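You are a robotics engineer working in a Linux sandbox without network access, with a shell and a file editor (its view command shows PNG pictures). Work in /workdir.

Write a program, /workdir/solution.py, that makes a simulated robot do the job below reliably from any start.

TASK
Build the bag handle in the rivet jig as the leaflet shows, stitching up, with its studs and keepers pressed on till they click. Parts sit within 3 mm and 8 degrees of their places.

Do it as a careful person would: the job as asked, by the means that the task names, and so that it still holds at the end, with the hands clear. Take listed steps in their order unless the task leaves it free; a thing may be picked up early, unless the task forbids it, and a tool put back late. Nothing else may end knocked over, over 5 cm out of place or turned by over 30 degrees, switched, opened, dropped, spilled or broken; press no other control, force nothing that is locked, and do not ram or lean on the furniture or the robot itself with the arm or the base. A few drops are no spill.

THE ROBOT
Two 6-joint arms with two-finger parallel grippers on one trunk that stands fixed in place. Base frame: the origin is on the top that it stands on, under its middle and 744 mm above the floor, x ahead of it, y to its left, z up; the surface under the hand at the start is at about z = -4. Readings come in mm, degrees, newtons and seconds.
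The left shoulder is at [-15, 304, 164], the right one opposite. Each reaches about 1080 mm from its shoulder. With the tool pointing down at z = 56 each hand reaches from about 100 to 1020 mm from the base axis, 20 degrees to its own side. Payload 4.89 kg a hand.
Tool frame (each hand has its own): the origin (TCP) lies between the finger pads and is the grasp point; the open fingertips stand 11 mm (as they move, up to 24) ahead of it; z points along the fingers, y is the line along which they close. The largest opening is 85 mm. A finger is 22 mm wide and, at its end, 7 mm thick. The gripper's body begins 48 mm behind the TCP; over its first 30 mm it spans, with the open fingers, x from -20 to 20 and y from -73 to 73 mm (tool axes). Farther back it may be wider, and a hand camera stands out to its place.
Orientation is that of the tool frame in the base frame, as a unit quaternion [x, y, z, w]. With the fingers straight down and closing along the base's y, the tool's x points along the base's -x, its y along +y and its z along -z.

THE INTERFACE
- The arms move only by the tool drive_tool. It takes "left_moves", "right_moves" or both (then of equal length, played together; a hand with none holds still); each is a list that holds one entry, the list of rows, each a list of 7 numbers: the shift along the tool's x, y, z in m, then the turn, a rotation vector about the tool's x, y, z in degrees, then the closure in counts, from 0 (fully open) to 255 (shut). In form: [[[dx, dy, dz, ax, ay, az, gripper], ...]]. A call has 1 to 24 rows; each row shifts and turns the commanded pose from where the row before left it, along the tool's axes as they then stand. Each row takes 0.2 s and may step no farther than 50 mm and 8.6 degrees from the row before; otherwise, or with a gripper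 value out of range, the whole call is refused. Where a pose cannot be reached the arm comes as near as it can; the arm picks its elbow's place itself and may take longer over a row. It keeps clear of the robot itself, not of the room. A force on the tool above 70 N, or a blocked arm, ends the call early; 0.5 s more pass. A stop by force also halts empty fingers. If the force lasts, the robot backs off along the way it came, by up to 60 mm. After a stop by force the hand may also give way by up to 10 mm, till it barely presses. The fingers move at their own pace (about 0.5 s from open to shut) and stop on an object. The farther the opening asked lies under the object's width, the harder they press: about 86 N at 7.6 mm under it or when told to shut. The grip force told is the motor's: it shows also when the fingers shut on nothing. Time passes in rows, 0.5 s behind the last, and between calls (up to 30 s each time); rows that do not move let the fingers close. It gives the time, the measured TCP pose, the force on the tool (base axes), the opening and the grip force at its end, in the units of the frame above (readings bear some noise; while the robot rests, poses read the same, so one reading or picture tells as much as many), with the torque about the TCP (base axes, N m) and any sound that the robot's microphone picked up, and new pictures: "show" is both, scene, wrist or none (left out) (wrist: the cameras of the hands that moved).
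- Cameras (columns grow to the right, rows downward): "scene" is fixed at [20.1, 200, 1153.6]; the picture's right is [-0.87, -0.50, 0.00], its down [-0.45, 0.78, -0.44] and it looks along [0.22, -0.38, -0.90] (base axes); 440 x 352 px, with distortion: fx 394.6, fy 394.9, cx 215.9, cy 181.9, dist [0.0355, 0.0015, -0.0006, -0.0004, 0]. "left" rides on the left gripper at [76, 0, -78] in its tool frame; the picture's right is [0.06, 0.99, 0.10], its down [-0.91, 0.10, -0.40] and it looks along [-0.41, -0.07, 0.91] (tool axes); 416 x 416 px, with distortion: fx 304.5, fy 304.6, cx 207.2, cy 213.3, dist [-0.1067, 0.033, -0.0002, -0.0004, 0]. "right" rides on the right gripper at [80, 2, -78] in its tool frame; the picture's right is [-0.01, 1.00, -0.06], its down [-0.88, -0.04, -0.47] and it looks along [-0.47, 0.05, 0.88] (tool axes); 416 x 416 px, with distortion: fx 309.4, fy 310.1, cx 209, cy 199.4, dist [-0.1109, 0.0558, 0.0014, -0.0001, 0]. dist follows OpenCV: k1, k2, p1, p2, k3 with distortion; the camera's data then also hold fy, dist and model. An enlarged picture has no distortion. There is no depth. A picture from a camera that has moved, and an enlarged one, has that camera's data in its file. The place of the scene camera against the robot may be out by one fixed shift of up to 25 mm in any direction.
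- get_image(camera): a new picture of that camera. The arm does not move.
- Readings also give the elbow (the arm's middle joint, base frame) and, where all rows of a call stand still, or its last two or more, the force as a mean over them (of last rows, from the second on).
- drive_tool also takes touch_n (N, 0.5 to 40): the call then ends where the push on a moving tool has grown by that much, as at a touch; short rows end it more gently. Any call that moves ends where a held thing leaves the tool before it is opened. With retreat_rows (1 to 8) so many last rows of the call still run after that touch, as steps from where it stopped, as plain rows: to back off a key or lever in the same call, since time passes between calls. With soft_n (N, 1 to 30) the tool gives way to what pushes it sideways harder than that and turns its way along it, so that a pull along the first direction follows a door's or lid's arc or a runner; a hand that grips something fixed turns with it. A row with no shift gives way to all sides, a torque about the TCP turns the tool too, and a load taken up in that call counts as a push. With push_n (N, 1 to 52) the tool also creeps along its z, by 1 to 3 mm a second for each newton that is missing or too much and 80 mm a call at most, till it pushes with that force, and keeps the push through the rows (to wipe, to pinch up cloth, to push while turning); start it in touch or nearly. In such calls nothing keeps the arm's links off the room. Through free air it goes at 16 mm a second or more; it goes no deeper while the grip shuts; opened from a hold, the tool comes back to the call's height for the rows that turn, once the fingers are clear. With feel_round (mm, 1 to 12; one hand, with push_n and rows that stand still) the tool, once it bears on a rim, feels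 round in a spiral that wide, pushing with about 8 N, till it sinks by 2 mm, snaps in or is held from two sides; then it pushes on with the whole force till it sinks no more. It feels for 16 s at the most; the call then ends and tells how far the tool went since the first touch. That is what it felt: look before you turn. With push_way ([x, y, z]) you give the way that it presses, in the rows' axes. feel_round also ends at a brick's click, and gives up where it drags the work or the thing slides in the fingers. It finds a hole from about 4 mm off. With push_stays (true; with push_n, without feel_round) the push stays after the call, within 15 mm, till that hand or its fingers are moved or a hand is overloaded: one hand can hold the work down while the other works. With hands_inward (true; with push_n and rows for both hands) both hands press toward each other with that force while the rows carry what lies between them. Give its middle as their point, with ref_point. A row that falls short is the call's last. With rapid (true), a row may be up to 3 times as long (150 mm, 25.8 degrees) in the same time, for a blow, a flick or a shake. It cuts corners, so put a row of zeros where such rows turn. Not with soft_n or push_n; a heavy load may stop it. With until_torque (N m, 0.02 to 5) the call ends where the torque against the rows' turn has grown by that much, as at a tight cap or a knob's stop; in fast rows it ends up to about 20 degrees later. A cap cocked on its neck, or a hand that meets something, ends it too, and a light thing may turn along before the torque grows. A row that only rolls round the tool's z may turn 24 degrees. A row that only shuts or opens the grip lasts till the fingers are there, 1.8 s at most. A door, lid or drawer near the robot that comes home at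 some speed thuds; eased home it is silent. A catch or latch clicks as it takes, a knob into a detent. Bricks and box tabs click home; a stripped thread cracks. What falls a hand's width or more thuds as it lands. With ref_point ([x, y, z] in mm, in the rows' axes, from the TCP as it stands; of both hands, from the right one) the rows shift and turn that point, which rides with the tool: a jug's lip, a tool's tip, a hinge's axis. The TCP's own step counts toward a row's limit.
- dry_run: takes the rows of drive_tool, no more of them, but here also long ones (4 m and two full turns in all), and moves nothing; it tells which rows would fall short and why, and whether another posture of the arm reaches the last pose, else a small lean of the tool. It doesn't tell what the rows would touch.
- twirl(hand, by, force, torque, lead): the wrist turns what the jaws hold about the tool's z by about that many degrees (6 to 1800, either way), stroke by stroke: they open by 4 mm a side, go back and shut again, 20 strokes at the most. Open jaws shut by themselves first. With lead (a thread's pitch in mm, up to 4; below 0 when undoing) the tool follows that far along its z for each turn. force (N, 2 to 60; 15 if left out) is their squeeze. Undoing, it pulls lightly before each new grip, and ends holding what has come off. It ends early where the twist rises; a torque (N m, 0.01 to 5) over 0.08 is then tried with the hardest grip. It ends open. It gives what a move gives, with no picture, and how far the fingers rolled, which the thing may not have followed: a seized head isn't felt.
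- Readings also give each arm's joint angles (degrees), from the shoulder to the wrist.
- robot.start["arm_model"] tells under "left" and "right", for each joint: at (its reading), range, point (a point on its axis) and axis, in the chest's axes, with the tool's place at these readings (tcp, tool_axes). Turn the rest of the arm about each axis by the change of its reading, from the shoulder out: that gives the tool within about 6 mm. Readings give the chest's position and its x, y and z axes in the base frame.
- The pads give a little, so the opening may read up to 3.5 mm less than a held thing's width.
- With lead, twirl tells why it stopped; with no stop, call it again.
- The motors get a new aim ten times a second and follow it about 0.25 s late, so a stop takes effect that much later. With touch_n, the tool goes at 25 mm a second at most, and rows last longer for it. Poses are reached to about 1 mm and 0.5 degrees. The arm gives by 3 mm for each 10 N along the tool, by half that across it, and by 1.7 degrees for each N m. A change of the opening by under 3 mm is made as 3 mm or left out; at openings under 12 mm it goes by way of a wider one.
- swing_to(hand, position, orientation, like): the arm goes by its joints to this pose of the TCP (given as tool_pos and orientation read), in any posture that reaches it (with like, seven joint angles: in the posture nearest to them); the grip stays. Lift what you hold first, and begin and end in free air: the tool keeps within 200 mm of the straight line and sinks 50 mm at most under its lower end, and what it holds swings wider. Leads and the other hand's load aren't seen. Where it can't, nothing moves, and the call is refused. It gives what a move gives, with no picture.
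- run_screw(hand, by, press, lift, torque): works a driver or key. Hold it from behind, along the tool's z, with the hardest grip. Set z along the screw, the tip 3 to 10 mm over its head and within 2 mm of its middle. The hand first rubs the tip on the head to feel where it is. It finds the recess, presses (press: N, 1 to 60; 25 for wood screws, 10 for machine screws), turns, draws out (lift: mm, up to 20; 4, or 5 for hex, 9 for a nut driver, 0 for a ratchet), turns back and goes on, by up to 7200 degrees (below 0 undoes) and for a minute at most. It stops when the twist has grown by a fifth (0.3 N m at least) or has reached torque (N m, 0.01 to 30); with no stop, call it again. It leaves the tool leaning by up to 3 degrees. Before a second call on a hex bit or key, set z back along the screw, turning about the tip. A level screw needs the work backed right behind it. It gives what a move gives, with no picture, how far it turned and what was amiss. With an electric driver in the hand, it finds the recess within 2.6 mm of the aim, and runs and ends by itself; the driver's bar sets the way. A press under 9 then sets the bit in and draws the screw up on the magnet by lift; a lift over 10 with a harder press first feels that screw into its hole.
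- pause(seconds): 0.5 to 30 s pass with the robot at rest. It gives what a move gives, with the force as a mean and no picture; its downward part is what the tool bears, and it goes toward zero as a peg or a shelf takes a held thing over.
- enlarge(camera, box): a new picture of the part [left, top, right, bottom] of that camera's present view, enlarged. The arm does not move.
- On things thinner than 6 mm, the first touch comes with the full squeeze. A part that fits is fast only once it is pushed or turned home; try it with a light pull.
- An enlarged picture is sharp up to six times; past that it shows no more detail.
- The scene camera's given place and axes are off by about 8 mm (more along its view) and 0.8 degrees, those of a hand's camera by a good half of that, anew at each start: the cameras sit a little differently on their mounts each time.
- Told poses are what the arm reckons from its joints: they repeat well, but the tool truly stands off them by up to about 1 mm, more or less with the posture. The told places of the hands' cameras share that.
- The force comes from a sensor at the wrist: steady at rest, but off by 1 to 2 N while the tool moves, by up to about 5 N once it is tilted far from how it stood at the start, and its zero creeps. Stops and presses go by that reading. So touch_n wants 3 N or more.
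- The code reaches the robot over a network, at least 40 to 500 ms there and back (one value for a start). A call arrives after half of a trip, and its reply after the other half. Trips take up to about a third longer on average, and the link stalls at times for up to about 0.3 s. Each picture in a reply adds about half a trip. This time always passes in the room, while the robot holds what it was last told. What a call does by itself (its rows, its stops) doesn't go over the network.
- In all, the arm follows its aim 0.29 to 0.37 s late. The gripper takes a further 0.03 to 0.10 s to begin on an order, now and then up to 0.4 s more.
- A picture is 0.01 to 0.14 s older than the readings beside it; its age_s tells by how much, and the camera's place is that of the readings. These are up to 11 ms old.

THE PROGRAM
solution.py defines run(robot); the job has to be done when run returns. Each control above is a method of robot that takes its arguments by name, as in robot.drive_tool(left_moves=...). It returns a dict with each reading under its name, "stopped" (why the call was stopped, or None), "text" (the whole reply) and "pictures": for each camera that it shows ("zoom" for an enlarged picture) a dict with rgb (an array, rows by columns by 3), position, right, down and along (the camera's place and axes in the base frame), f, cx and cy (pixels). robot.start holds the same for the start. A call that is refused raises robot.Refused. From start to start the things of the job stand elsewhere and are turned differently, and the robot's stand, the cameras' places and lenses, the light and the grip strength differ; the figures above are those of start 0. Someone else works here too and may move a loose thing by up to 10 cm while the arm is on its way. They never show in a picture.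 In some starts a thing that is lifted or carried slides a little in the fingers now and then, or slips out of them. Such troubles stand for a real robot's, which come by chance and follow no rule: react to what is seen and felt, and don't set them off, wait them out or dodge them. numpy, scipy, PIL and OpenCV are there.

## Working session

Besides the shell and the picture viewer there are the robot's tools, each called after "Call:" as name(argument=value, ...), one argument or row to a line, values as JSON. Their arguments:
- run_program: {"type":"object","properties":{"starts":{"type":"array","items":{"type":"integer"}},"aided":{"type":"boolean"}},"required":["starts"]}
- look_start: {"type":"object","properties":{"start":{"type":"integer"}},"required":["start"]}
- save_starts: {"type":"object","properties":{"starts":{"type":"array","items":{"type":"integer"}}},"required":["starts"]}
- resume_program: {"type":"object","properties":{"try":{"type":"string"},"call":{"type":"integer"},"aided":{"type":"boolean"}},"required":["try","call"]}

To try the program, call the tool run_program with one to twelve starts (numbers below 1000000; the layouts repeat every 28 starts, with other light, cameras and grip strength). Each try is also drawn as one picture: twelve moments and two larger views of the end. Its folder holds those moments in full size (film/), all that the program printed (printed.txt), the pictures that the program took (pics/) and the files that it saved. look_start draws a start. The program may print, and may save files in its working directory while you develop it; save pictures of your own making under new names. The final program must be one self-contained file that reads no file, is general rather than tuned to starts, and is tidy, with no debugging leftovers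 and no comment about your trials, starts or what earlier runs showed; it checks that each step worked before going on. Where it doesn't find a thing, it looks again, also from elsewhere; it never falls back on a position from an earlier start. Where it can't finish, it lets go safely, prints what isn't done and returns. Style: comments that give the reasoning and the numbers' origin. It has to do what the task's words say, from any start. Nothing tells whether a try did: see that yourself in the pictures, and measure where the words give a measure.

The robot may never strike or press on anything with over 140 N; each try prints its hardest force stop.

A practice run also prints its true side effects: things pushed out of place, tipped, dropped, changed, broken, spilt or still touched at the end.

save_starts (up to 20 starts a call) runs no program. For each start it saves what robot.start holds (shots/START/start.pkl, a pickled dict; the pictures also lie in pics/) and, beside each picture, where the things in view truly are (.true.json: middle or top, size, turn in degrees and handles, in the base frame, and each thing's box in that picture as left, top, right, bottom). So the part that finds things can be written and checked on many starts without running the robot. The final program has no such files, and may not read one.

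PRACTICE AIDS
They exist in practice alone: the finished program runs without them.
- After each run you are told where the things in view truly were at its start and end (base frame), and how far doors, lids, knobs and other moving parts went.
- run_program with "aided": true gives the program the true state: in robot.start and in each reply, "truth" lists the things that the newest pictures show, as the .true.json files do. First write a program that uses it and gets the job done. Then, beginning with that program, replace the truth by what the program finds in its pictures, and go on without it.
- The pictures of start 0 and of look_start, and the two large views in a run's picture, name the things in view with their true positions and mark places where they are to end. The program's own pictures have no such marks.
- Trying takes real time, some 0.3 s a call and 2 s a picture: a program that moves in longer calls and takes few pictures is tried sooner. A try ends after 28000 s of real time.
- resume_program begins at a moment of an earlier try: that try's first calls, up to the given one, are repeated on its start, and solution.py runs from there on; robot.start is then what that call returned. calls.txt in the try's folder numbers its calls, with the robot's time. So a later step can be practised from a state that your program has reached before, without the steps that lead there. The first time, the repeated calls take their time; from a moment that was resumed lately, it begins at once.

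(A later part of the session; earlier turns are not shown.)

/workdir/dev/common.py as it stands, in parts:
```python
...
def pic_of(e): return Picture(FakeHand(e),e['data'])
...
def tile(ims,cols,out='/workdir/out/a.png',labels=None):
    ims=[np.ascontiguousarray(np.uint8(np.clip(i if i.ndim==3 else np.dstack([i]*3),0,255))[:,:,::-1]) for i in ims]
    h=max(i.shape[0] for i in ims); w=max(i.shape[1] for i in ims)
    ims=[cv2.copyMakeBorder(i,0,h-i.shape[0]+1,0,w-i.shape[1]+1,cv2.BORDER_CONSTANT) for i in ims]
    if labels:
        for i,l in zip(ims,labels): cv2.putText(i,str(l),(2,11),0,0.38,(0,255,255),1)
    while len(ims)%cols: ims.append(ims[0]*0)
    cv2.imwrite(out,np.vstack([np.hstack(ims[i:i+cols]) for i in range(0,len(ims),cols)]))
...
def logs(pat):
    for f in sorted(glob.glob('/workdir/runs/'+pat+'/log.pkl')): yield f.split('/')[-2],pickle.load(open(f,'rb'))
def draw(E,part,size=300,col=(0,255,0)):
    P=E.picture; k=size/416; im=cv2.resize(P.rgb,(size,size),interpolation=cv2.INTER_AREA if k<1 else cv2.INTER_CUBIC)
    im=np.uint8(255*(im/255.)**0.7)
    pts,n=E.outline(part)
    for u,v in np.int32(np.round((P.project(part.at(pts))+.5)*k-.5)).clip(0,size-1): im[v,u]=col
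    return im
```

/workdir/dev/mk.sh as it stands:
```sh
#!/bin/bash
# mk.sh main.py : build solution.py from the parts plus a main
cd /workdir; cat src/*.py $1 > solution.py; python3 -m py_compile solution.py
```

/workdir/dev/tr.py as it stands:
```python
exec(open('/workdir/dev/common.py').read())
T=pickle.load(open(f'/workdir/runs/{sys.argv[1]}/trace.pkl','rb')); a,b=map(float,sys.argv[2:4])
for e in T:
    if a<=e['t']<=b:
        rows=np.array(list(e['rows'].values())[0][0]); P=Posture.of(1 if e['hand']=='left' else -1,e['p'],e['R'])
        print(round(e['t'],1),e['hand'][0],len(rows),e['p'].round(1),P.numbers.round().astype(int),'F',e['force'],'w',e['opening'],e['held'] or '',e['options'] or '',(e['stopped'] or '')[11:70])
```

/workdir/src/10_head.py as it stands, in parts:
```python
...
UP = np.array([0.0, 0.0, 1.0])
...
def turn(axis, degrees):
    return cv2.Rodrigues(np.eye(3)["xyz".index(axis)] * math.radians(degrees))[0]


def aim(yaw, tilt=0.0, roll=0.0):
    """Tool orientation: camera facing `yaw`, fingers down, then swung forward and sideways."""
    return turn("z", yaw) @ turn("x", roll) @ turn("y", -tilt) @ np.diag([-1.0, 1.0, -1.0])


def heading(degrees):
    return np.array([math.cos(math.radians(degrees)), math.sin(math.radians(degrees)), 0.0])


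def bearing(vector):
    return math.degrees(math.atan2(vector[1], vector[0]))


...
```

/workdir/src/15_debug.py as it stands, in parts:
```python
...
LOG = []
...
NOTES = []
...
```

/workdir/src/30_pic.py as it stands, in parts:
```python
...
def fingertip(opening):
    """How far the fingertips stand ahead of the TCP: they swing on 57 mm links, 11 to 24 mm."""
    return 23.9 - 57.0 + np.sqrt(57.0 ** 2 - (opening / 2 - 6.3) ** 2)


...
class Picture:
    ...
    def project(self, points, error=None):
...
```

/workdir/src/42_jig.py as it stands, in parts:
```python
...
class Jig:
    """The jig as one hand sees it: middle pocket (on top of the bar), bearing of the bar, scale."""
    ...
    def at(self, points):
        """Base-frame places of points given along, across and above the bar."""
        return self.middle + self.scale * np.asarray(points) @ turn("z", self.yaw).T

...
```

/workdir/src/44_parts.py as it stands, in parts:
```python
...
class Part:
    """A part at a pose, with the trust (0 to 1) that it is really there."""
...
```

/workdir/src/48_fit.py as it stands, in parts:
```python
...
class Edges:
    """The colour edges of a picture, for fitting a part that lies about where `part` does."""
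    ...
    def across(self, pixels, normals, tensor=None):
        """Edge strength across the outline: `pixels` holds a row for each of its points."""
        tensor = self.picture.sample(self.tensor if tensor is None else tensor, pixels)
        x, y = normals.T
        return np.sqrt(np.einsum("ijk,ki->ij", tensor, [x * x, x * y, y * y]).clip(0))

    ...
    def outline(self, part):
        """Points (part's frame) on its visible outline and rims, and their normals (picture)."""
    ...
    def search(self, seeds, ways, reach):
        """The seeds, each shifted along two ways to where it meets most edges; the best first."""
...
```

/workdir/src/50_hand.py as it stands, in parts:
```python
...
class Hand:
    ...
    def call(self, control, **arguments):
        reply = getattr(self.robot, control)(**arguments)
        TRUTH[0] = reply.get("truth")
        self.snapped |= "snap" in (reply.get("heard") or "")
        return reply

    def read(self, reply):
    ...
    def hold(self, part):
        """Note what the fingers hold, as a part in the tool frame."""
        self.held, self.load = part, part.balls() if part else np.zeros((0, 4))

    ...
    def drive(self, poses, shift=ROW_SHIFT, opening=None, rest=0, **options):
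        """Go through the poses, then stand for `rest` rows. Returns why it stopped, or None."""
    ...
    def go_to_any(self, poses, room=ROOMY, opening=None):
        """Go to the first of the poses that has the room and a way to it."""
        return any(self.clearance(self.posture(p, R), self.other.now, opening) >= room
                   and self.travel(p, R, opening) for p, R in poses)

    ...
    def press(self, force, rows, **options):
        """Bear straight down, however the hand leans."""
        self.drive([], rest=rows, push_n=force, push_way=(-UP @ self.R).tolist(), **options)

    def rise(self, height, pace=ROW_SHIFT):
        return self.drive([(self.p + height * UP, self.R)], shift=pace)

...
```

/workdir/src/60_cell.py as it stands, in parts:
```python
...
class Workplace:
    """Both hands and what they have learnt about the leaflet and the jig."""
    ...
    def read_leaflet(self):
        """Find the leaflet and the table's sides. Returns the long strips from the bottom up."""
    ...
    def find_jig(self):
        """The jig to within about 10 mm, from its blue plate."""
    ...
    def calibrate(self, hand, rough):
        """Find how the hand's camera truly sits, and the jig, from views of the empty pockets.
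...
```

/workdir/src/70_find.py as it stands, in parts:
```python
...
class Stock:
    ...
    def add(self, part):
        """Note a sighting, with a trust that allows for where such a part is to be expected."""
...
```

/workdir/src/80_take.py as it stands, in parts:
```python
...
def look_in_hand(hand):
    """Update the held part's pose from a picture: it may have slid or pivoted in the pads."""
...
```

```bash
cd /workdir && cat > dev/studs3.py <<'EOF'
exec(open('/workdir/dev/common.py').read())
R=pickle.load(open('/workdir/out/studs2.pkl','rb'))
pos6={198,199,200,202,203,204,205,206,207,208,209,210,211,212,214,217,222,223,224,266,267}
def lab(s,i,sl):
    if s=='021_start6': return 'fallen' if i in pos6 else 'up' if i<=82 else 'neg'
    if s=='026_start26': return 'up' if i in (75,78,81,87,107) else 'neg'
    if s=='021_start27': return 'up' if i<=88 and i!=87 else 'neg'
    return 'up'
G=collections.defaultdict(list)
for s,i,f,sl,fa,gl,ft in R:
    if ft: G[lab(s,i,sl)].append((s,i,f[4],sl,fa,gl,np.array(ft)))
for g in G['fallen']: print(g[1],round(g[2],2),round(g[3]),round(g[4],2),g[5],g[6])
for k in ('up','neg'):
    A=np.array([g[6] for g in G[k]]); print(k,len(A)); print(np.percentile(A,[0,5,25,50,75,95,100],axis=0))
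print('weak up'); 
for g in sorted(G['up'],key=lambda g:g[6][2])[:8]: print(g[0],g[1],round(g[2],2),round(g[3]),round(g[4],2),g[5],g[6])
print('strong neg')
for g in sorted(G['neg'],key=lambda g:-g[6][2])[:14]: print(g[0],g[1],round(g[2],2),round(g[3]),round(g[4],2),g[5],g[6])
EOF
python3 dev/studs3.py
```

```text
198 1.06 153 -0.65 True [0.86 0.86 0.86 0.85 0.84]
199 1.04 153 -0.59 False [0.84 0.83 0.83 0.81 0.77]
200 1.03 152 -0.58 False [0.83 0.79 0.77 0.75 0.69]
202 1.05 153 -0.66 True [0.85 0.85 0.85 0.84 0.83]
203 0.83 144 -0.93 True [0.63 0.63 0.62 0.59 0.56]
204 1.17 149 -1.0 True [0.97 0.97 0.97 0.97 0.97]
205 1.2 159 -1.0 False [1.   1.   1.   0.98 0.97]
206 1.18 121 -0.84 True [0.98 0.96 0.96 0.91 0.83]
207 1.11 121 -0.82 True [0.91 0.9  0.88 0.85 0.79]
208 1.07 152 -0.54 False [0.87 0.85 0.83 0.79 0.75]
209 1.07 153 -0.62 True [0.87 0.85 0.85 0.79 0.74]
210 0.95 117 0.07 True [0.85 0.83 0.79 0.78 0.71]
211 0.89 130 -0.57 True [0.69 0.68 0.64 0.61 0.57]
212 0.92 119 -0.02 True [0.82 0.81 0.81 0.73 0.63]
214 0.96 117 -0.0 True [0.86 0.83 0.81 0.78 0.63]
217 1.1 122 -0.54 True [0.9  0.9  0.89 0.84 0.77]
222 0.72 121 -0.3 False [0.52 0.46 0.42 0.35 0.27]
223 1.17 121 -0.78 True [0.97 0.95 0.91 0.85 0.81]
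224 0.78 108 0.12 True [0.68 0.67 0.59 0.55 0.5 ]
266 1.15 123 -0.94 False [0.95 0.93 0.91 0.88 0.8 ]
267 1.18 122 -0.58 True [0.98 0.95 0.9  0.86 0.82]
up 91
[[0.54 0.54 0.51 0.4  0.32]
 [0.64 0.63 0.61 0.53 0.42]
 [0.74 0.74 0.72 0.66 0.54]
 [0.81 0.81 0.79 0.74 0.67]
 [0.88 0.88 0.88 0.85 0.81]
 [0.97 0.97 0.97 0.96 0.93]
 [0.99 0.99 0.99 0.99 0.99]]
neg 176
[[0.02 0.02 0.02 0.01 0.01]
 [0.18 0.16 0.14 0.07 0.04]
 [0.33 0.25 0.21 0.17 0.12]
 [0.38 0.31 0.27 0.21 0.17]
 [0.44 0.37 0.31 0.27 0.22]
 [0.56 0.47 0.44 0.41 0.39]
 [0.7  0.69 0.69 0.65 0.61]]
weak up
026_start11 90 0.68 0 0.9 True [0.58 0.56 0.51 0.4  0.32]
021_start27 88 0.64 0 0.89 True [0.54 0.54 0.53 0.5  0.42]
021_start27 85 0.64 0 0.89 True [0.54 0.54 0.54 0.45 0.37]
021_start27 72 0.68 0 0.89 True [0.58 0.58 0.58 0.53 0.47]
026_start27 84 0.73 0 0.89 True [0.63 0.62 0.6  0.6  0.53]
021_start13 91 0.79 4 0.82 True [0.69 0.65 0.62 0.51 0.42]
026_start11 87 0.78 0 0.89 True [0.68 0.67 0.63 0.55 0.45]
021_start10 115 0.87 161 -0.99 True [0.67 0.64 0.64 0.62 0.53]
strong neg
026_start26 157 0.9 162 -1.0 True [0.7  0.69 0.69 0.65 0.61]
021_start27 95 0.57 156 0.02 False [0.67 0.63 0.6  0.56 0.51]
026_start26 114 0.79 82 -0.01 True [0.69 0.63 0.58 0.53 0.51]
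021_start6 320 0.45 154 0.01 False [0.55 0.53 0.53 0.53 0.47]
021_start27 91 0.66 114 -0.03 True [0.56 0.5  0.5  0.46 0.45]
021_start6 160 0.46 89 0.08 False [0.56 0.47 0.47 0.45 0.4 ]
021_start27 122 0.43 92 0.01 False [0.53 0.46 0.46 0.45 0.45]
026_start26 133 0.64 121 -0.01 True [0.54 0.5  0.45 0.42 0.38]
026_start26 113 0.67 118 -0.21 True [0.59 0.48 0.45 0.38 0.33]
021_start6 265 0.73 151 -0.67 False [0.53 0.47 0.44 0.38 0.28]
021_start6 273 0.5 108 0.0 False [0.6  0.49 0.44 0.41 0.41]
026_start26 156 0.61 121 -0.25 False [0.53 0.46 0.43 0.38 0.35]
026_start26 185 0.72 107 -0.24 False [0.52 0.45 0.43 0.39 0.31]
021_start6 185 0.44 114 -0.01 False [0.54 0.45 0.42 0.42 0.41]
```

```bash
cd /workdir && cat > dev/gate.py <<'EOF'
exec(open('/workdir/dev/common.py').read())
def feats(E,f):
    points,normals=E.outline(f)
    if len(points)<20: return None
    offsets=np.linspace(-1,1,41)*max(0.3*E.per_mm,1.5)
    pixels=E.picture.project(f.at(points))[:,None]+normals[:,None]*offsets[:,None]
    s=E.across(pixels,normals); a=E.across(pixels,normals[:,::-1]*(1,-1))
    pk=s.argmax(1); r=np.arange(len(pk))
    ok=(pk%40>0)&(s.max(1)>3.5); ratio=a[r,pk]/s[r,pk]
    return [ok.mean()]+[(ok&(ratio<k)).mean() for k in (0.5,)]
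G=collections.defaultdict(list)
for s,log in logs('02[06]*'):
    for i,e in enumerate(log):
        if 'fit' in e and not (e['tag']=='hover' and e['fit'][0]=='stud'):
            f=Part(*e['fit']); E=Edges(pic_of(e),Part(*e['part'])); ft=feats(E,f)
            if ft: G[e['tag'],f.name].append((ft[1],ft[0],s,i))
for k in sorted(G):
    A=np.array([g[:2] for g in G[k]]); print(k,len(A),'gated',np.percentile(A[:,0],[0,5,50]),'drop',np.percentile(A[:,1]-A[:,0],[50,95,100]),[(round(g[0],2),g[2][2:3]+g[2][9:],g[3]) for g in sorted(G[k])[:2]])
R=pickle.load(open('/workdir/out/studs2.pkl','rb')); LG=dict(logs('02[16]*')); ims=[]
for s,i,f,*_ in R:
    if (s,i) in [('026_start26',157),('021_start27',95),('026_start26',114),('021_start6',320),('021_start27',91),('026_start26',133)]:
        f=Part(*f); ims.append(draw(Edges(pic_of(LG[s][i]),f),f,250))
tile(ims,6)
EOF
python3 dev/gate.py | sed 's/np.float64//g'
```

```text
('check', 'beige') 8 gated [0.83 0.84 0.87] drop [0.05 0.06 0.07] [((0.83), '08', 50), ((0.84), '66', 55)]
('check', 'black') 8 gated [0.73 0.73 0.78] drop [0.07 0.1  0.11] [((0.73), '08', 68), ((0.73), '612', 84)]
('check', 'core') 8 gated [0.82 0.82 0.85] drop [0.07 0.09 0.09] [((0.82), '04', 62), ((0.83), '08', 54)]
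('check', 'post') 60 gated [0.61 0.71 0.8 ] drop [0.04 0.07 0.09] [((0.61), '67', 51), ((0.67), '04', 56)]
('check', 'tab') 16 gated [0.57 0.61 0.72] drop [0.05 0.08 0.09] [((0.57), '626', 63), ((0.63), '627', 67)]
('held', 'beige') 16 gated [0.76 0.78 0.96] drop [0.03 0.05 0.06] [((0.76), '66', 53), ((0.78), '08', 48)]
('held', 'black') 16 gated [0.48 0.65 0.83] drop [0.04 0.07 0.11] [((0.48), '611', 78), ((0.71), '67', 80)]
('held', 'core') 16 gated [0.76 0.83 0.9 ] drop [0.04 0.07 0.07] [((0.76), '627', 58), ((0.85), '67', 68)]
('held', 'keeper') 33 gated [0.67 0.69 0.82] drop [0.04 0.09 0.11] [((0.67), '612', 105), ((0.68), '612', 104)]
('held', 'post') 78 gated [0.55 0.59 0.82] drop [0.12 0.23 0.32] [((0.55), '627', 46), ((0.55), '626', 42)]
('held', 'stud') 78 gated [0.39 0.66 0.85] drop [0.05 0.12 0.17] [((0.39), '612', 86), ((0.6), '08', 73)]
('held', 'tab') 32 gated [0.63 0.67 0.77] drop [0.05 0.07 0.08] [((0.63), '611', 69), ((0.66), '611', 70)]
('hover', 'beige') 9 gated [0.99 1.   1.  ] drop [0. 0. 0.] [((0.99), '611', 55), ((1.0), '04', 50)]
('hover', 'black') 11 gated [0.87 0.89 0.94] drop [0.03 0.06 0.06] [((0.87), '627', 68), ((0.91), '66', 68)]
('hover', 'core') 8 gated [0.93 0.93 0.95] drop [0.01 0.02 0.02] [((0.93), '627', 56), ((0.93), '67', 67)]
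('hover', 'keeper') 23 gated [0.05 0.65 0.9 ] drop [0.03 0.08 0.09] [((0.05), '08', 92), ((0.65), '611', 109)]
('hover', 'post') 46 gated [0.23 0.8  0.89] drop [0.04 0.08 0.17] [((0.23), '67', 35), ((0.25), '04', 28)]
('hover', 'tab') 19 gated [0.78 0.83 0.86] drop [0.02 0.04 0.05] [((0.78), '611', 68), ((0.84), '611', 72)]/workdir/dev/gate.py:9: RuntimeWarning: invalid value encountered in divide
  ok=(pk%40>0)&(s.max(1)>3.5); ratio=a[r,pk]/s[r,pk]
```

View /workdir/out/a.png

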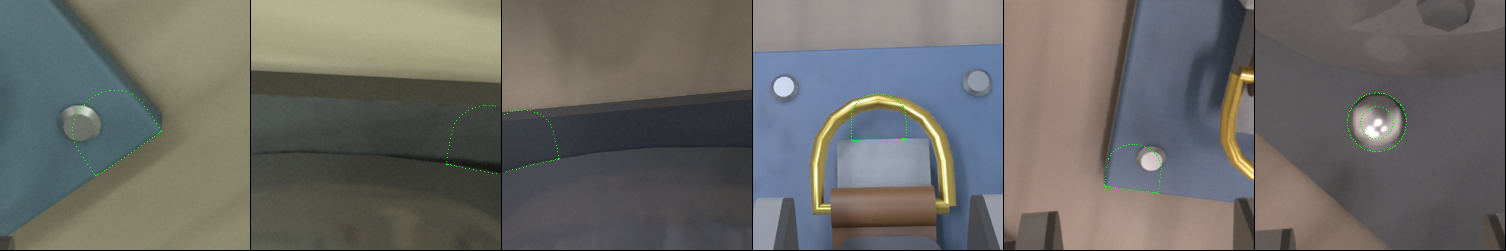

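```bash
cd /workdir && grep -A4 -B1 "inspect 157" runs/026_start26/notes.txt | cut -c1-200; echo; grep -h -B3 -A2 "short by" runs/026_start{11,12,6,7,27,26}/notes.txt | grep -v "^  dry\|no way" | cut -c1-330 | head -50
```

```text
hover stud 0.24 [   9.7  -344.63   -0.65] right 0 15 7 (0, -40, 0) t 1362.8
inspect 157 stud [   8.96 -344.15   10.6 ] [-0.74  0.48 11.24] yaw 167.46 slant 162.93 trust 0.51 0.89 stray
  no way left [ -10.78 -313.07   76.2 ] route
  no way left [ -11.92 -311.27   72.39] route
  no way left [ -16.35 -304.31   72.39] route
  dry 20 left hand would fall short: row 19, 20 (row 19: the arm would meet the robot's body; short by 3.0 mm and 0.0 degrees; no clear posture reaches the las

check 51 post [-0.05 -0.4  -0.28] turn 0.93 0.93 trust 0.86
hover beige 0.76 [244.96 266.44  14.57] left 0 25 0 (180, 0, 0) t 432.8
inspect 52 beige [243.49 264.45  13.7 ] [-1.47 -1.99 -0.87] yaw 0.48 slant 0.01 trust 1.0 1.0 
   >> 438.4 left hand out of reach, approached as far as the arm can: row 4 (row 4: the arm would meet the robot's body; short by 3.0 mm and 0.0 degrees)
MISHAP the beige strip could not be got between the fingers [243.2 264.4  38.5] 438.4
view 53 left [343.37 183.35 291.97] 1126 t 453.6
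--
held 66 [-0.    0.13 21.74] [-0.55  0.08 -0.27] [0.04 0.62 0.04] trust 0.92 0.92 w 26.4
PLACE core [-0.41 -0.14  0.79] [ 2.7 -0.5  2.6]
check 67 core [-0.72  0.13 -0.16] turn 0.31 0.09 trust 0.92
hover tab 0.91 [ 182.17 -399.24   14.57] right -8 25 0 (180, -40, 14) t 660.3
--
check 40 post [ 0.24 -0.46  0.12] turn 2.91 2.91 trust 0.78
hover post 0.97 [ 197.67 -210.21   -6.42] right 0 5.8 4 (100, 0, 0) t 331.5
inspect 41 post [ 195.19 -210.82   -6.46] [-2.48 -0.6  -0.04] yaw -0.0 slant 0.0 trust 0.92 0.92 
   >> 336.9 right hand out of reach, approached as far as the arm can: row 4 (row 4: the arm would meet the robot's body; short by 3.0 mm and 0.0 degrees)
MISHAP the rivet post could not be got between the fingers [ 198.9 -210.4   24.9] 336.9
view 42 left [ 238.53 -166.99  160.78] 1224 t 367.6
--
view 101 right [321.34 108.33 137.91] 1132 t 1027.7
view 102 right [332.86 141.64 200.  ] 1069 t 1031.0
view 103 right [271.05 -96.65 222.39] 947 t 1035.9
hover keeper 0.42 [ 152.3  -334.24   -5.74] right 0 31.2 7 (180, -40, 0) t 1053.1
--
MISHAP the keeper was not gripped as planned [ 152.1 -315.4   22.5] 1061.8
view 105 right [ 174.95 -241.65  169.45] 1118 t 1067.9
view 106 right [ 229.21 -352.08  220.07] 1039 t 1072.7
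hover keeper 1.0 [ 150.86 -331.91   -5.99] left 0 31.2 -7 (0, 8, 0) t 1089.1
--
  press 22 [ 197.2 -102.9   42.2] [ 0.2  2.6 18.7]
   >> 789.2 heard: snap
  press 36 [ 197.4 -102.4   36.2] [-2.2  7.3 34.5]
hover keeper 0.54 [ 169.71 -522.61   -2.56] right 0 11.2 0 (90, -32, 0) t 800.3
--
hover stud 0.5 [  81.98 -313.72   -0.65] left 0 15 -7 (0, 16, 0) t 888.1
--
inspect 113 stud [191.67 160.59   9.35] [-16.44 -15.55  -3.24] yaw -0.46 slant 118.37 trust 0.37 0.67 stray
hover stud 0.67 [191.67 160.59   9.35] left 0 15 0 (0, -40, 0) t 966.1
inspect 114 stud [191.04 148.5   12.5 ] [ -0.63 -12.1    3.15] yaw -179.61 slant 81.54 trust 0.53 0.79 stray
hover stud 0.79 [191.04 148.5   12.5 ] right 0 15 0 (0, -50, 0) t 985.3
--
inspect 141 stud [66.67 14.77 11.08] [-2.13 -9.79 11.73] yaw 145.06 slant 151.52 trust 0.12 0.57 stray
hover stud 0.57 [66.67 14.77 11.08] left 0 15 0 (0, -50, 0) t 1219.6
inspect 142 stud [53.61 14.76  6.66] [-13.06  -0.01  -4.42] yaw -133.96 slant 86.14 trust 0.45 0.6 stray
hover stud 0.6 [53.61 14.76  6.66] right 0 15 0 (180, -40, 0) t 1234.0
inspect 143 stud [33.26 36.88  8.2 ] [-20.35  22.13   1.53] yaw 65.82 slant 107.88 trust 0.31 0.64 stray
hover stud 0.64 [33.26 36.88  8.2 ] right 0 14 7 (140, -32, 0) t 1254.0
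--
hover stud 0.58 [599.61 643.38   6.76] left 0 14 0 (40, 24, 0) t 1295.6
inspect 150 stud [601.11 671.9    6.71] [ 1.5  28.51 -0.05] yaw -10.68 slant 91.08 trust 0.3 0.52 stray
```

```bash
cd /workdir && grep -A200 "hover keeper" runs/026_start11/notes.txt | grep -v "^  dry\|no way" | sed -E 's/ +/ /g' | cut -c1-170 | head -90
```

```text
hover keeper 0.97 [ 378.7 -322.08 -2.21] left 0 31.2 0 (0, 0, 0) t 1135.0
inspect 96 keeper [ 379.36 -321.48 -2.07] [0.66 0.6 0.14] yaw 0.65 slant 0.0 trust 0.93 0.93 
 grip [-0.26 0.18 0.22] w 0.98 18.5 [-0.2 -0.4 0.2] [-0.29 0.22 26.37]
held 97 [-0.71 -0.17 26.66] [-0.42 -0.14 0.29] [ 0.05 0.27 -0.1 ] trust 0.79 0.79 w 33.7
held 98 [-0.22 -0.19 26.92] [ 0.48 -0.02 0.26] [-0.06 0.14 0.07] trust 0.92 0.92 w 33.7
PLACE keeper [ 0.08 -0.04 1.46] [-0.8 0.4 4.8]
 press 12 [ 267.4 -156.2 49.7] [-2.1 0.6 13.7]
 >> 1163.5 heard: snap
 press 22 [ 267.5 -156.4 48.7] [-2.8 1.9 21. ]
hover keeper 0.97 [ 442.39 -450.65 -2.21] right 0 31.2 0 (180, 0, 0) t 1179.2
inspect 99 keeper [ 441.64 -449.52 -2.09] [-0.75 1.13 0.12] yaw -0.4 slant 0.0 trust 0.93 0.93 
 grip [0.16 0.42 0.24] w 0.98 19.8 [-0.5 -0.7 0.9] [-0.18 -0.25 26.4 ]
held 100 [ 0.71 0.05 26.38] [ 0.89 -0.01 -0.02] [ 0.12 3.21 -0.07] trust 0.66 0.84 w 33.7
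held 101 [ 0.47 0.2 26.43] [-0.24 0.15 0.05] [-0.03 -0.06 -0.01] trust 0.87 0.87 w 33.7
 >> 1210.4 stopped in row 10 (right hand): touch
PLACE keeper [-0.15 0.4 1.31] [-1.3 -1.1 1.4]
 press 12 [278.8 27.3 49.1] [-0.5 -2.5 13.1]
 press 22 [278.8 27.3 49.1] [-2.1 -1.8 20.8]
 press 36 [278.9 27.5 49. ] [-4.7 -4.1 33.7]
 press 52 [278.8 28.4 48.1] [-8.8 -8. 51.6]
 press 52 [279. 28.7 47.6] [-9.2 -5.8 51. ]
 >> 1234.3 stopped in row 13 (right hand): touch
 top [ 0.24 0.43 -0.79] [-0.5 -0.3 1.1]
 press 12 [278.6 28.1 56.1] [-3.3 -0.2 10.8]
 press 22 [278.9 28.1 55.9] [-5.4 -2.4 21.3]
 press 36 [279.1 28.6 55.7] [-8.5 -5.9 37. ]
 press 52 [279. 29.3 55.5] [-8.9 -5.4 48.9]
 press 52 [279. 29.8 55.5] [-9. -5.8 51.4]
MISHAP the keeper did not click on [278.1 27.4 80.4] 1249.0
view 102 right [292.28 43.16 193.9 ] 1214 t 1254.9
view 103 right [254.98 30.98 230.73] 1175 t 1258.3
hover keeper 1.0 [278.26 27.37 21.17] right 0 31.2 0 (180, 0, 0) t 1262.4
inspect 104 keeper [278.89 31.19 21.92] [0.63 3.82 0.75] yaw -0.24 slant 0.38 trust 0.61 0.77 stray
 grip [ 0.47 -0.06 0.13] w 0.98 21.3 [-0.3 -0.9 0. ] [-0.07 0.5 26.28]
held 105 [ 0.01 0.34 26.46] [0.09 0.33 0.18] [ 0.03 0.23 -0.05] trust 0.89 0.89 w 33.7
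held 106 [ 0.44 0.17 26.72] [ 0.43 -0.17 0.26] [-0.04 0.17 0.06] trust 0.88 0.88 w 33.7
 >> 1283.3 stopped in row 10 (right hand): touch
PLACE keeper [0.48 0.14 1.61] [-0.5 -0.5 1.4]
 press 12 [279.2 27.9 49.3] [-0.7 0. 13.2]
 press 22 [279.5 28.4 49.2] [-1.9 -1. 20.7]
 press 36 [279.5 29. 47.8] [-4.9 -4.6 35.9]
 press 52 [279.5 29.6 47.8] [-7.7 -7. 51.5]
 press 52 [279.5 30. 47.7] [-8.4 -5.3 51.2]
 >> 1307.9 stopped in row 13 (right hand): touch
 top [ 0.74 0.03 -0.79] [-0.7 -0.7 1. ]
 press 12 [278.9 28.3 56.1] [-2.8 -2.6 11. ]
 press 22 [278.9 28.4 55.9] [-5.5 -2.6 21.4]
 press 36 [278.9 28.7 55.7] [-5.6 -5.3 36.3]
 press 52 [279. 29.3 55.7] [-9.3 -5.7 51.6]
 press 52 [279.1 29.8 55.7] [-9.5 -6.1 54.1]
MISHAP the keeper did not click on [278.9 27.6 79.5] 1322.6
view 107 right [160. 102.76 175.62] 1220 t 1331.1
view 108 right [377.52 31.58 207.09] 1140 t 1338.1
hover keeper 1.0 [278.26 27.37 21.17] right 0 31.2 0 (180, 0, 0) t 1341.8
inspect 109 keeper [279.4 31.19 21.21] [1.14 3.82 0.04] yaw 0.46 slant 0.0 trust 0.55 0.55 stray
 grip [-0.19 0.11 -0.46] w 0.98 20.4 [-0.5 -0.7 -0.1] [ 0.25 -0.06 25.69]
held 110 [ 0.06 0.06 25.91] [-0.19 0.02 0.22] [ 0.1 0.19 -0.08] trust 0.81 0.81 w 33.7
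held 111 [-0.27 0.14 25.99] [-0.33 0.07 0.08] [-0.01 0.21 0.04] trust 0.81 0.81 w 33.7
 >> 1362.9 stopped in row 10 (right hand): touch
PLACE keeper [0.25 0.44 1.25] [-0.7 -0.8 0.9]
 press 12 [278.7 28.1 48.1] [-0.2 -2.2 10.4]
 press 22 [278.9 28.1 47.9] [-2. -2.5 22.9]
 >> 1371.3 heard: snap
 press 36 [278.8 28.1 47. ] [-4.7 -4.6 35.8]
```

```bash
cd /workdir && ls dev | tr '\n' ' '; echo; awk '$0 ~ /12[01][0-9]\.[0-9]/' runs/026_start11/calls.txt | head -20 | cut -c1-160; grep -n "calib" runs/026_start11/notes.txt | cut -c1-220; python3 dev/tr.py 026_start11 1205 1226 | cut -c1-200
```

```text
cmd.py common.py dims.py dryan.py ed.py fake.py gate.py h0.py h1.py h2.py in1.py in2.py leaf0.py leaf1.py lib0.py main_cal.py main_hover.py main_x1.py main_x2.py main_x3.py main_y.py map.py mis.sh mk.sh mont.py raw.py reach.py show.py st1.py st2.py stats.py studs.py studs2.py studs3.py sv0.py sv1.py sv2.py t1.py t2.py tile.py tilted.py tr.py walls.py walls2.py 
591 1202.8 s drive_tool
592 1204.3 s drive_tool
593 1204.7 s enlarge
594 1207.1 s drive_tool
595 1210.4 s drive_tool
596 1211.9 s drive_tool
597 1214.2 s drive_tool
598 1216.5 s drive_tool
599 1218.8 s drive_tool
8:calib left 9 27 [-1.83  2.65 -3.32  0.08  0.06  0.19] [272.49 -64.14  19.85  86.39   1.05] 1.05 miss 0.08 0.27 r 6.95
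9:calib right 9 27 [ 3.67  2.34 -2.57 -0.03 -0.35 -0.05] [272.48 -64.21  19.6   86.39   1.05] 1.05 miss 0.13 0.3 r 6.97
1207.1 r 5 [278.4  26.9  60.3] [-48 468 302   2  89 -39] F [-0.8 -0.7  0.7] w 33.7 keeper {'touch_n': 8} 
1210.4 r 10 [278.1  26.9  48.9] [-48 466 291   3  88 -39] F [-1.3 -1.1  1.4] w 33.7 keeper {'touch_n': 5} row 10 (right hand): the force on the tool changed by as mu
1211.9 r 1 [278.1  26.9  49. ] [-48 466 291   3  88 -39] F [-1.3 -1.1  0.9] w 33.7 keeper  
1214.2 r 6 [278.8  27.3  49.1] [-47 467 291   3  88 -39] F [-0.5 -2.5 13.1] w 33.7 keeper {'push_n': 12, 'push_way': [0.05250093508789827, 0.005474514604372812, 0.9986058689516816]} 
1216.5 r 6 [278.8  27.3  49.1] [-47 466 291   3  88 -39] F [-2.1 -1.8 20.8] w 33.7 keeper {'push_n': 22, 'push_way': [0.05250093508789827, 0.005474514604372812, 0.9986058689516816]} 
1218.8 r 6 [278.9  27.5  49. ] [-47 467 291   3  88 -39] F [-4.7 -4.1 33.7] w 33.7 keeper {'push_n': 36, 'push_way': [0.055322995813924636, 0.005388096985745744, 0.998453972171499]} 
1221.2 r 6 [278.8  28.4  48.1] [-47 466 290   3  88 -39] F [-8.8 -8.  51.6] w 33.7 keeper {'push_n': 52, 'push_way': [0.05386581054252866, 0.004094593716088835, 0.9985397882692989]} 
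1223.5 r 6 [279.   28.7  47.6] [-47 465 289   3  88 -39] F [-9.2 -5.8 51. ] w 33.7 keeper {'push_n': 52, 'push_way': [0.06104148293026316, 0.008127398572505638, 0.9981021404416075]} 
1225.9 r 1 [279.   28.9  47.5] [-47 465 289   3  88 -39] F [-1.1 -1.4  0.4] w 42.3   
```

```bash
cd /workdir && cat > dev/main_k.py <<'EOF'
def run(robot):
    global QUIET
    QUIET = True
    place = Workplace(robot); h = place.right
    h.jig = Jig([272.48, -64.21, 19.6, 86.39, 1.049])
    def truth(all=False):
        t = h.call("get_image", camera="right")["truth"]
        t = t["things"] if isinstance(t, dict) else t
        return [(x["name"][:12], np.array(x["centre"]), x.get("turn")) for x in t if "keeper" in x["name"] or all and "stud" in x["name"]]
    R = aim(bearing(-h.R[:, 0])); along = heading(86.39)
    p0 = h.jig.at((87.5, 0, 1.5)) + 26.4 * UP
    h.drive([(p0 + 60 * UP, R)], 5, 29.7, rest=1); print(h.p, truth(True))
    for d in (0, -1.5, -3, -4.5, -6, 1.5, 3, 4.5):
        p = p0 + d * along
        h.drive([(p + 12 * UP, R)], 5, rest=1)
        h.drive([(p - 2 * UP, R)], 1.5, touch_n=5)
        h.press(6, rows=3)
        print(d, (h.p - p0) @ along, (h.p - p)[2], h.force, h.snapped, truth())
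        h.rise(12, 5)
EOF
dev/mk.sh dev/main_k.py
```

```text
(no output)
```

Call:
resume_program(
  try="026_start11",
  call=594,
  aided=true,
)

```text
start 11: the program crashed; ended at 1207 s after 0 calls; force stops 1, the hardest at 70 N; side effects: bh keeper1 is still touched; picture: runs/027_start11/film.png
truly, at the start (base frame, mm): beige lining strip middle [244.0, 264.0, 15.0], turned 163.0 degrees; red core strip middle [291.0, 384.0, 15.0], turned 139.0 degrees; stitched black top strip middle [267.0, 321.0, 15.0], turned -22.0 degrees; brown ring tab middle [186.0, -417.0, 16.0], turned -92.0 degrees; brown ring tab middle [249.0, -433.0, 16.0], turned -94.0 degrees; brass rivet post middle [359.0, -242.0, 6.0], turned -162.0 degrees; brass rivet post middle [343.0, -120.0, 6.0], turned 164.0 degrees; brass rivet post middle [424.0, -112.0, 6.0], turned 51.0 degrees; brass rivet post middle [177.0, -13.0, 6.0], turned -125.0 degrees; brass keeper middle [380.0, -322.0, 2.0], turned 71.0 degrees; brass keeper middle [443.0, -451.0, 2.0], turned 151.0 degrees; silver dome stud middle [370.0, -163.0, 3.0], turned -95.0 degrees; silver dome stud middle [342.0, -38.0, 3.0], turned -76.0 degrees; silver dome stud middle [197.0, -318.0, 3.0], turned 68.0 degrees; silver dome stud middle [204.0, -34.0, 3.0], turned -172.0 degrees; leaflet middle [613.0, -159.0, 135.0], turned -103.0 degrees
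truly, at the end (base frame, mm): red core strip middle [273.0, -64.0, 25.0], turned 86.0 degrees; stitched black top strip middle [273.0, -66.0, 29.0], turned -94.0 degrees; brown ring tab middle [264.0, -211.0, 25.0], turned -95.0 degrees; brown ring tab middle [283.0, 83.0, 25.0], turned 86.0 degrees; brass rivet post middle [265.0, -190.0, 26.0], turned -168.0 degrees; brass rivet post middle [273.0, -65.0, 26.0], turned 169.0 degrees; brass rivet post middle [280.0, 61.0, 26.0], turned 76.0 degrees; brass keeper middle [279.0, 30.0, 39.0], turned -93.0 degrees; silver dome stud middle [273.0, -65.0, 38.0], turned -72.0 degrees; silver dome stud middle [269.0, -122.0, 38.0], turned -68.0 degrees; silver dome stud middle [276.0, -7.0, 38.0], turned -78.0 degrees; silver dome stud middle [280.0, 61.0, 38.0], turned 122.0 degrees; leather rest middle [267.0, 321.0, 5.0], turned -112.0 degrees; leaflet middle [613.0, -159.0, 135.0], turned -103.0 degrees
Traceback (most recent call last):
  File "solution.py", line 2071, in run
    place = Workplace(robot); h = place.right
  File "solution.py", line 1237, in __init__
    self.left, self.right = self.hands = Hand(robot, "left"), Hand(robot, "right")
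                                         ~~~~^^^^^^^^^^^^^^^
  File "solution.py", line 950, in __init__
    self.lens = robot.start["pictures"][name]
                ~~~~~~~~~~~~~~~~~~~~~~~^^^^^^
KeyError: 'left'
```

```bash
cd /workdir && python3 - <<'EOF'
s=open('dev/main_k.py').read()
s=s.replace("    place = Workplace(robot); h = place.right\n","""    robot.start["pictures"] = {n: robot.get_image(camera=n)["pictures"][n] for n in ("left", "right")}
    place = Workplace(robot); h = place.right
    h.camera_error = np.array([3.67, 2.34, -2.57, -0.03, -0.35, -0.05]); h.asked_opening = 29.7
    h.hold(Part("keeper", np.array([0, 0, 26.4]), turn("x", 180), 1.049))
""")
s=s.replace("    R = aim(bearing","    print(h.p, truth()); look_in_hand(h); print(NOTES[-1])\n    R = aim(bearing")
s+="    look_in_hand(h); print(NOTES[-1]); pickle.dump(LOG, open('log.pkl', 'wb'))\n"
open('dev/main_k.py','w').write(s)
EOF
dev/mk.sh dev/main_k.py
```

```text
(no output)
```

Call:
resume_program(
  try="026_start11",
  call=594,
  aided=true,
)

```text
start 11: the program ran to its end; ended at 1286 s after 47 calls; force stops 0; side effects: bh keeper1 is still touched; picture: runs/028_start11/film.png
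truly, at the start (base frame, mm): beige lining strip middle [244.0, 264.0, 15.0], turned 163.0 degrees; red core strip middle [291.0, 384.0, 15.0], turned 139.0 degrees; stitched black top strip middle [267.0, 321.0, 15.0], turned -22.0 degrees; brown ring tab middle [186.0, -417.0, 16.0], turned -92.0 degrees; brown ring tab middle [249.0, -433.0, 16.0], turned -94.0 degrees; brass rivet post middle [359.0, -242.0, 6.0], turned -162.0 degrees; brass rivet post middle [343.0, -120.0, 6.0], turned 164.0 degrees; brass rivet post middle [424.0, -112.0, 6.0], turned 51.0 degrees; brass rivet post middle [177.0, -13.0, 6.0], turned -125.0 degrees; brass keeper middle [380.0, -322.0, 2.0], turned 71.0 degrees; brass keeper middle [443.0, -451.0, 2.0], turned 151.0 degrees; silver dome stud middle [370.0, -163.0, 3.0], turned -95.0 degrees; silver dome stud middle [342.0, -38.0, 3.0], turned -76.0 degrees; silver dome stud middle [197.0, -318.0, 3.0], turned 68.0 degrees; silver dome stud middle [204.0, -34.0, 3.0], turned -172.0 degrees; leaflet middle [613.0, -159.0, 135.0], turned -103.0 degrees
truly, at the end (base frame, mm): stitched black top strip middle [274.0, -65.0, 29.0], turned -94.0 degrees; brown ring tab middle [264.0, -212.0, 25.0], turned -93.0 degrees; brown ring tab middle [283.0, 82.0, 25.0], turned 86.0 degrees; brass keeper middle [280.0, 34.0, 36.0], turned -93.0 degrees; silver dome stud middle [273.0, -65.0, 38.0], turned -76.0 degrees; silver dome stud middle [276.0, -7.0, 38.0], turned -79.0 degrees; silver dome stud middle [280.0, 61.0, 38.0], turned 121.0 degrees; leather rest middle [267.0, 321.0, 5.0], turned -112.0 degrees; leaflet middle [613.0, -159.0, 135.0], turned -103.0 degrees
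[278.2  26.9  60.3] [('brass keeper', array([279.,  30.,  39.]), None)]
held 0 [-0.43 -0.01 26.95] [-0.43 -0.01  0.55] [-0.    0.21 -0.03] trust 0.89 0.89 w 33.7
[278.2  27.5 107.5] [('brass keeper', array([278.,  29.,  86.]), None), ('silver dome ', array([273., -65.,  38.]), None), ('silver dome ', array([276.,  -7.,  38.]), None), ('silver dome ', array([280.,  61.,  38.]), None)]
0 0.26880374089453846 1.0265000000000057 [-0.1 -1.2  6. ] False [('brass keeper', array([278.,  29.,  27.]), None)]
-1.5 -0.36054610924952735 2.326500000000003 [-1.1 -1.4  5.8] False [('brass keeper', array([279.,  29.,  28.]), None)]
-3 -2.68116822678136 2.326500000000003 [-1.4 -1.2  5.7] False [('brass keeper', array([279.,  27.,  28.]), None)]
-4.5 -3.4984702422818525 2.4265000000000043 [-1.3 -1.7  5.8] False [('brass keeper', array([279.,  26.,  28.]), None)]
-6 -5.594303326132222 2.4265000000000043 [-0.8 -0.9  5.9] False [('brass keeper', array([279.,  24.,  28.]), None)]
1.5 1.9222971840244554 0.9265000000000043 [-1.5 -2.2  6.1] False [('brass keeper', array([279.,  31.,  27.]), None)]
3 2.8268078335271096 0.9265000000000043 [-1.6 -1.3  5.6] False [('brass keeper', array([279.,  32.,  27.]), None)]
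4.5 5.060221317056777 0.9265000000000043 [-1.2 -1.9  5.8] False [('brass keeper', array([280.,  34.,  27.]), None)]
held 1 [-0.62 -0.16 27.42] [-0.19 -0.16  0.47] [-0.01  0.26  0.01] trust 0.84 0.84 w 33.7
```

```bash
cd /workdir && python3 - <<'EOF'
import json,glob,re,numpy as np
np.set_printoptions(precision=2,suppress=True,linewidth=200)
t=json.load(open('shots/11/pics/000_scene.true.json'))['things']
for x in t:
    if x['name'] in ('brass keeper','rivet jig') or 'jig' in x['name']: print(x)
seen=set()
for f in sorted(glob.glob('runs/02[016]*/notes.txt')):
    s=int(re.search(r'start(\d+)',f)[1])
    if s in seen: continue
    seen.add(s)
    c=[re.search(r'\] \[(.*?)\] ([\d.]+)',l) for l in open(f) if l.startswith('calib')]
    c=np.array([[*map(float,m[1].split())] for m in c])
    t=json.load(open(f'shots/{s}/pics/000_scene.true.json'))['things']
    z=lambda n:[x['centre'][2] for x in t if n in x['name']][:1] or [np.nan]
    sz=lambda n:[x['size'] for x in t if n in x['name']][:1]
    sc=c[:,4].mean(); tb=c[:,2].mean()-21*sc
    print(s,'scale',round(sc,2),'bar',c[:,2],'table',round(tb,1),'over table: post,stud,keeper,strip',np.array([z('post')[0],z('stud')[0],z('keeper')[0],z('strip')[0]])-tb, sz('stud'),sz('keeper'),sz('post'))
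EOF
```

```text
{'name': 'brass keeper', 'centre': [380.0, -322.0, 2.0], 'size': [13.0, 34.0, 12.0], 'yaw': 71.0, 'tilt': 0, 'foot_top_z': [-4.0, 8.0], 'box': [228, 107, 238, 114]}
{'name': 'brass keeper', 'centre': [443.0, -451.0, 2.0], 'size': [13.0, 34.0, 12.0], 'yaw': 151.0, 'tilt': 0, 'foot_top_z': [-4.0, 8.0], 'box': [219, 87, 227, 94]}
4 scale 0.99 bar [21.72 21.64] table 0.9 over table: post,stud,keeper,strip [ 8.11  5.11  4.11 18.11] [[15.0, 15.0, 13.0]] [[12.0, 32.0, 11.0]] [[13.0, 13.0, 19.0]]
8 scale 1.02 bar [13.31 12.94] table -8.3 over table: post,stud,keeper,strip [ 8.3  5.3  4.3 17.3] [[15.0, 15.0, 13.0]] [[12.0, 33.0, 12.0]] [[13.0, 13.0, 20.0]]
10 scale 0.92 bar [14.21 14.44] table -5.1 over table: post,stud,keeper,strip [ 7.1  5.1  4.1 17.1] [[14.0, 14.0, 12.0]] [[11.0, 30.0, 11.0]] [[12.0, 12.0, 18.0]]
11 scale 1.05 bar [20.15 19.23] table -2.4 over table: post,stud,keeper,strip [ 8.36  5.36  4.36 17.36] [[16.0, 16.0, 14.0]] [[13.0, 34.0, 12.0]] [[14.0, 14.0, 20.0]]
12 scale 0.96 bar [12.94 14.23] table -6.6 over table: post,stud,keeper,strip [ 7.57  4.57  3.57 18.57] [[14.0, 14.0, 12.0]] [[11.0, 31.0, 11.0]] [[12.0, 12.0, 18.0]]
13 scale 0.94 bar [18.38 17.88] table -1.6 over table: post,stud,keeper,strip [ 7.61  4.61  3.61 17.61] [[14.0, 14.0, 12.0]] [[11.0, 30.0, 11.0]] [[12.0, 12.0, 18.0]]
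16 scale 1.04 bar [22.93 23.27] table 1.3 over table: post,stud,keeper,strip [ 7.74  4.74  3.74 17.74] [[16.0, 16.0, 14.0]] [[12.0, 33.0, 12.0]] [[14.0, 14.0, 20.0]]
2 scale 1.07 bar [23.49 23.43] table 1.0 over table: post,stud,keeper,strip [ 9.01  5.01  5.01 19.01] [[16.0, 16.0, 14.0]] [[13.0, 34.0, 12.0]] [[14.0, 14.0, 21.0]]
26 scale 0.98 bar [20.23 19.63] table -0.6 over table: post,stud,keeper,strip [  nan  4.65  3.65 18.65] [[15.0, 15.0, 13.0]] [[12.0, 31.0, 11.0]] []
27 scale 0.93 bar [16.66 16.58] table -2.9 over table: post,stud,keeper,strip [ 7.91  4.91  3.91 17.91] [[14.0, 14.0, 12.0]] [[11.0, 30.0, 11.0]] [[12.0, 12.0, 18.0]]
3 scale 1.01 bar [21.6  20.86] table 0.0 over table: post,stud,keeper,strip [ 7.98  4.98  3.98 18.98] [[15.0, 15.0, 13.0]] [[12.0, 32.0, 12.0]] [[13.0, 13.0, 19.0]]
5 scale 1.01 bar [21.67 21.76] table 0.5 over table: post,stud,keeper,strip [ 8.49  5.49  4.49 18.49] [[15.0, 15.0, 13.0]] [[12.0, 32.0, 12.0]] [[13.0, 13.0, 19.0]]
6 scale 0.96 bar [19.97 20.21] table -0.2 over table: post,stud,keeper,strip [ 8.18  5.18  4.18 19.18] [[15.0, 15.0, 13.0]] [[12.0, 31.0, 11.0]] [[13.0, 13.0, 19.0]]
7 scale 0.98 bar [14.7  15.44] table -5.5 over table: post,stud,keeper,strip [ 7.51  4.51  3.51 16.51] [[15.0, 15.0, 13.0]] [[12.0, 31.0, 11.0]] [[13.0, 13.0, 19.0]]
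```

```bash
cd /workdir && python3 - <<'EOF'
import json,glob,re,numpy as np,collections
np.set_printoptions(precision=2,suppress=True,linewidth=200)
D=collections.defaultdict(list)
for d in glob.glob('shots/*'):
    t=[x for c in ('scene','left','right') for x in json.load(open(f'{d}/pics/000_{c}.true.json'))['things']]
    L=[max(x['size']) for x in t if 'lining' in x['name'] or 'stitched' in x['name']]
    if not L: continue
    sc=L[0]/290; tb=np.median([x['foot_top_z'][0] for x in t if 'brass' in x['name'] or 'stud' in x['name']])
    seen=set()
    for x in t:
        if x['name'] in seen: continue
        seen.add(x['name']); D[x['name']].append([sc,*x['size'],x['foot_top_z'][0]-tb,x['centre'][2]-tb,x['foot_top_z'][1]-tb])
for k,v in D.items():
    v=np.array(v); A=np.c_[np.ones(len(v)),v[:,0]-1]; c=np.linalg.lstsq(A,v[:,1:],rcond=None)[0]
    print(k,len(v),'at 1:',c[0],'slope',c[1])
print(json.load(open('shots/11/pics/000_scene.true.json')).keys())
EOF
grep -h "^check" runs/026_*/notes.txt | awk '{gsub(/\[|\]/," "); n[$3]++; z[$3]+=$6} END{for(k in n) print k,n[k],z[k]/n[k]}'
grep -h "^PLACE" runs/02[06]_*/notes.txt | awk '{gsub(/\[|\]/," "); n[$2]++; z[$2]+=$5} END{for(k in n) print "place",k,n[k],z[k]/n[k]}'
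```

```text
beige lining strip 48 at 1: [290.    25.04   3.54  18.07  19.65  21.46] slope [290.    24.43   9.13   0.95   3.07   5.74]
red core strip 47 at 1: [180.07  25.04   3.55  18.05  19.64  21.44] slope [180.72  24.33   9.02   1.43   3.29   6.11]
stitched black top strip 48 at 1: [290.    25.04   3.54  18.07  19.65  21.46] slope [290.    24.43   9.13   0.95   3.07   5.74]
brown ring tab 48 at 1: [84.14 36.52 10.22 14.18 19.4  24.49] slope [84.92 36.83 11.76 -1.43  5.28 12.09]
brass rivet post 45 at 1: [13.06 13.06 19.23  0.    9.52 19.12] slope [15.5  15.5  20.12  0.   10.82 22.16]
brass keeper 47 at 1: [12.   32.   11.54  0.    5.65 11.39] slope [13.93 31.24  9.1   0.    8.57 13.02]
silver dome stud 47 at 1: [15.04 15.04 13.05  0.    6.52 12.93] slope [15.82 15.82 15.06  0.    7.71 15.81]
leaflet 32 at 1: [423.37 194.04 267.53   0.   133.67 267.36] slope [-114.73  -52.7   -71.23    0.    -32.32  -68.6 ]
tab rest 9 at 1: [96.65 96.65 17.45  0.    8.6  17.45] slope [-7.73 -7.73  0.59  0.    2.49  0.59]
leather rest 7 at 1: [171.02  89.4   18.67   0.     9.51  18.74] slope [ 20.08 -26.84  -4.66   0.    -3.94  -1.08]
dict_keys(['time_s', 'things'])
core 6 -0.07
beige 6 0.21
tab 12 0.345
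black 6 0.271667
post 45 -0.0575556
place core 8 2.51125
place beige 8 -0.055
place stud 39 3.80359
place tab 16 1.12375
place black 8 1.595
place post 40 1.2085
place keeper 16 2.13563
```

```bash
cd /workdir && cat > dev/main_z.py <<'EOF'
def run(robot):
    global QUIET
    QUIET = True
    t = robot.start["truth"]; t = t["things"] if isinstance(t, dict) else t
    true = np.mean([x["foot_top_z"][0] for x in t if "brass" in x["name"] or "stud" in x["name"]])
    place = Workplace(robot)
    order = place.read_leaflet()
    rough = place.find_jig()
    for hand in place.hands:
        place.calibrate(hand, rough)
        rough = j = hand.jig
        out = []
        for spot in ((87, 0, 0), (-87, 0, 0), (87, 30, -15), (0, 58, -21)):
            p = j.at(spot) + fingertip(0) * UP
            if not hand.go_to_any(((p + 40 * UP, aim(j.yaw + y)) for y in (0, 180)), opening=0): out.append(np.nan); continue
            R = hand.R
            hand.drive([(p + 5 * UP, R)]); hand.drive([(p - 4 * UP, R)], 1.5, touch_n=4); hand.press(5, rows=5)
            out.append(hand.p[2] - p[2]); hand.rise(40)
        print(hand.name, round(j.scale, 3), "felt bar, bar, plate, table", np.array(out), "true table", round(true - j.table, 1), "w", hand.opening)
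EOF
dev/mk.sh dev/main_z.py
```

```text
(no output)
```

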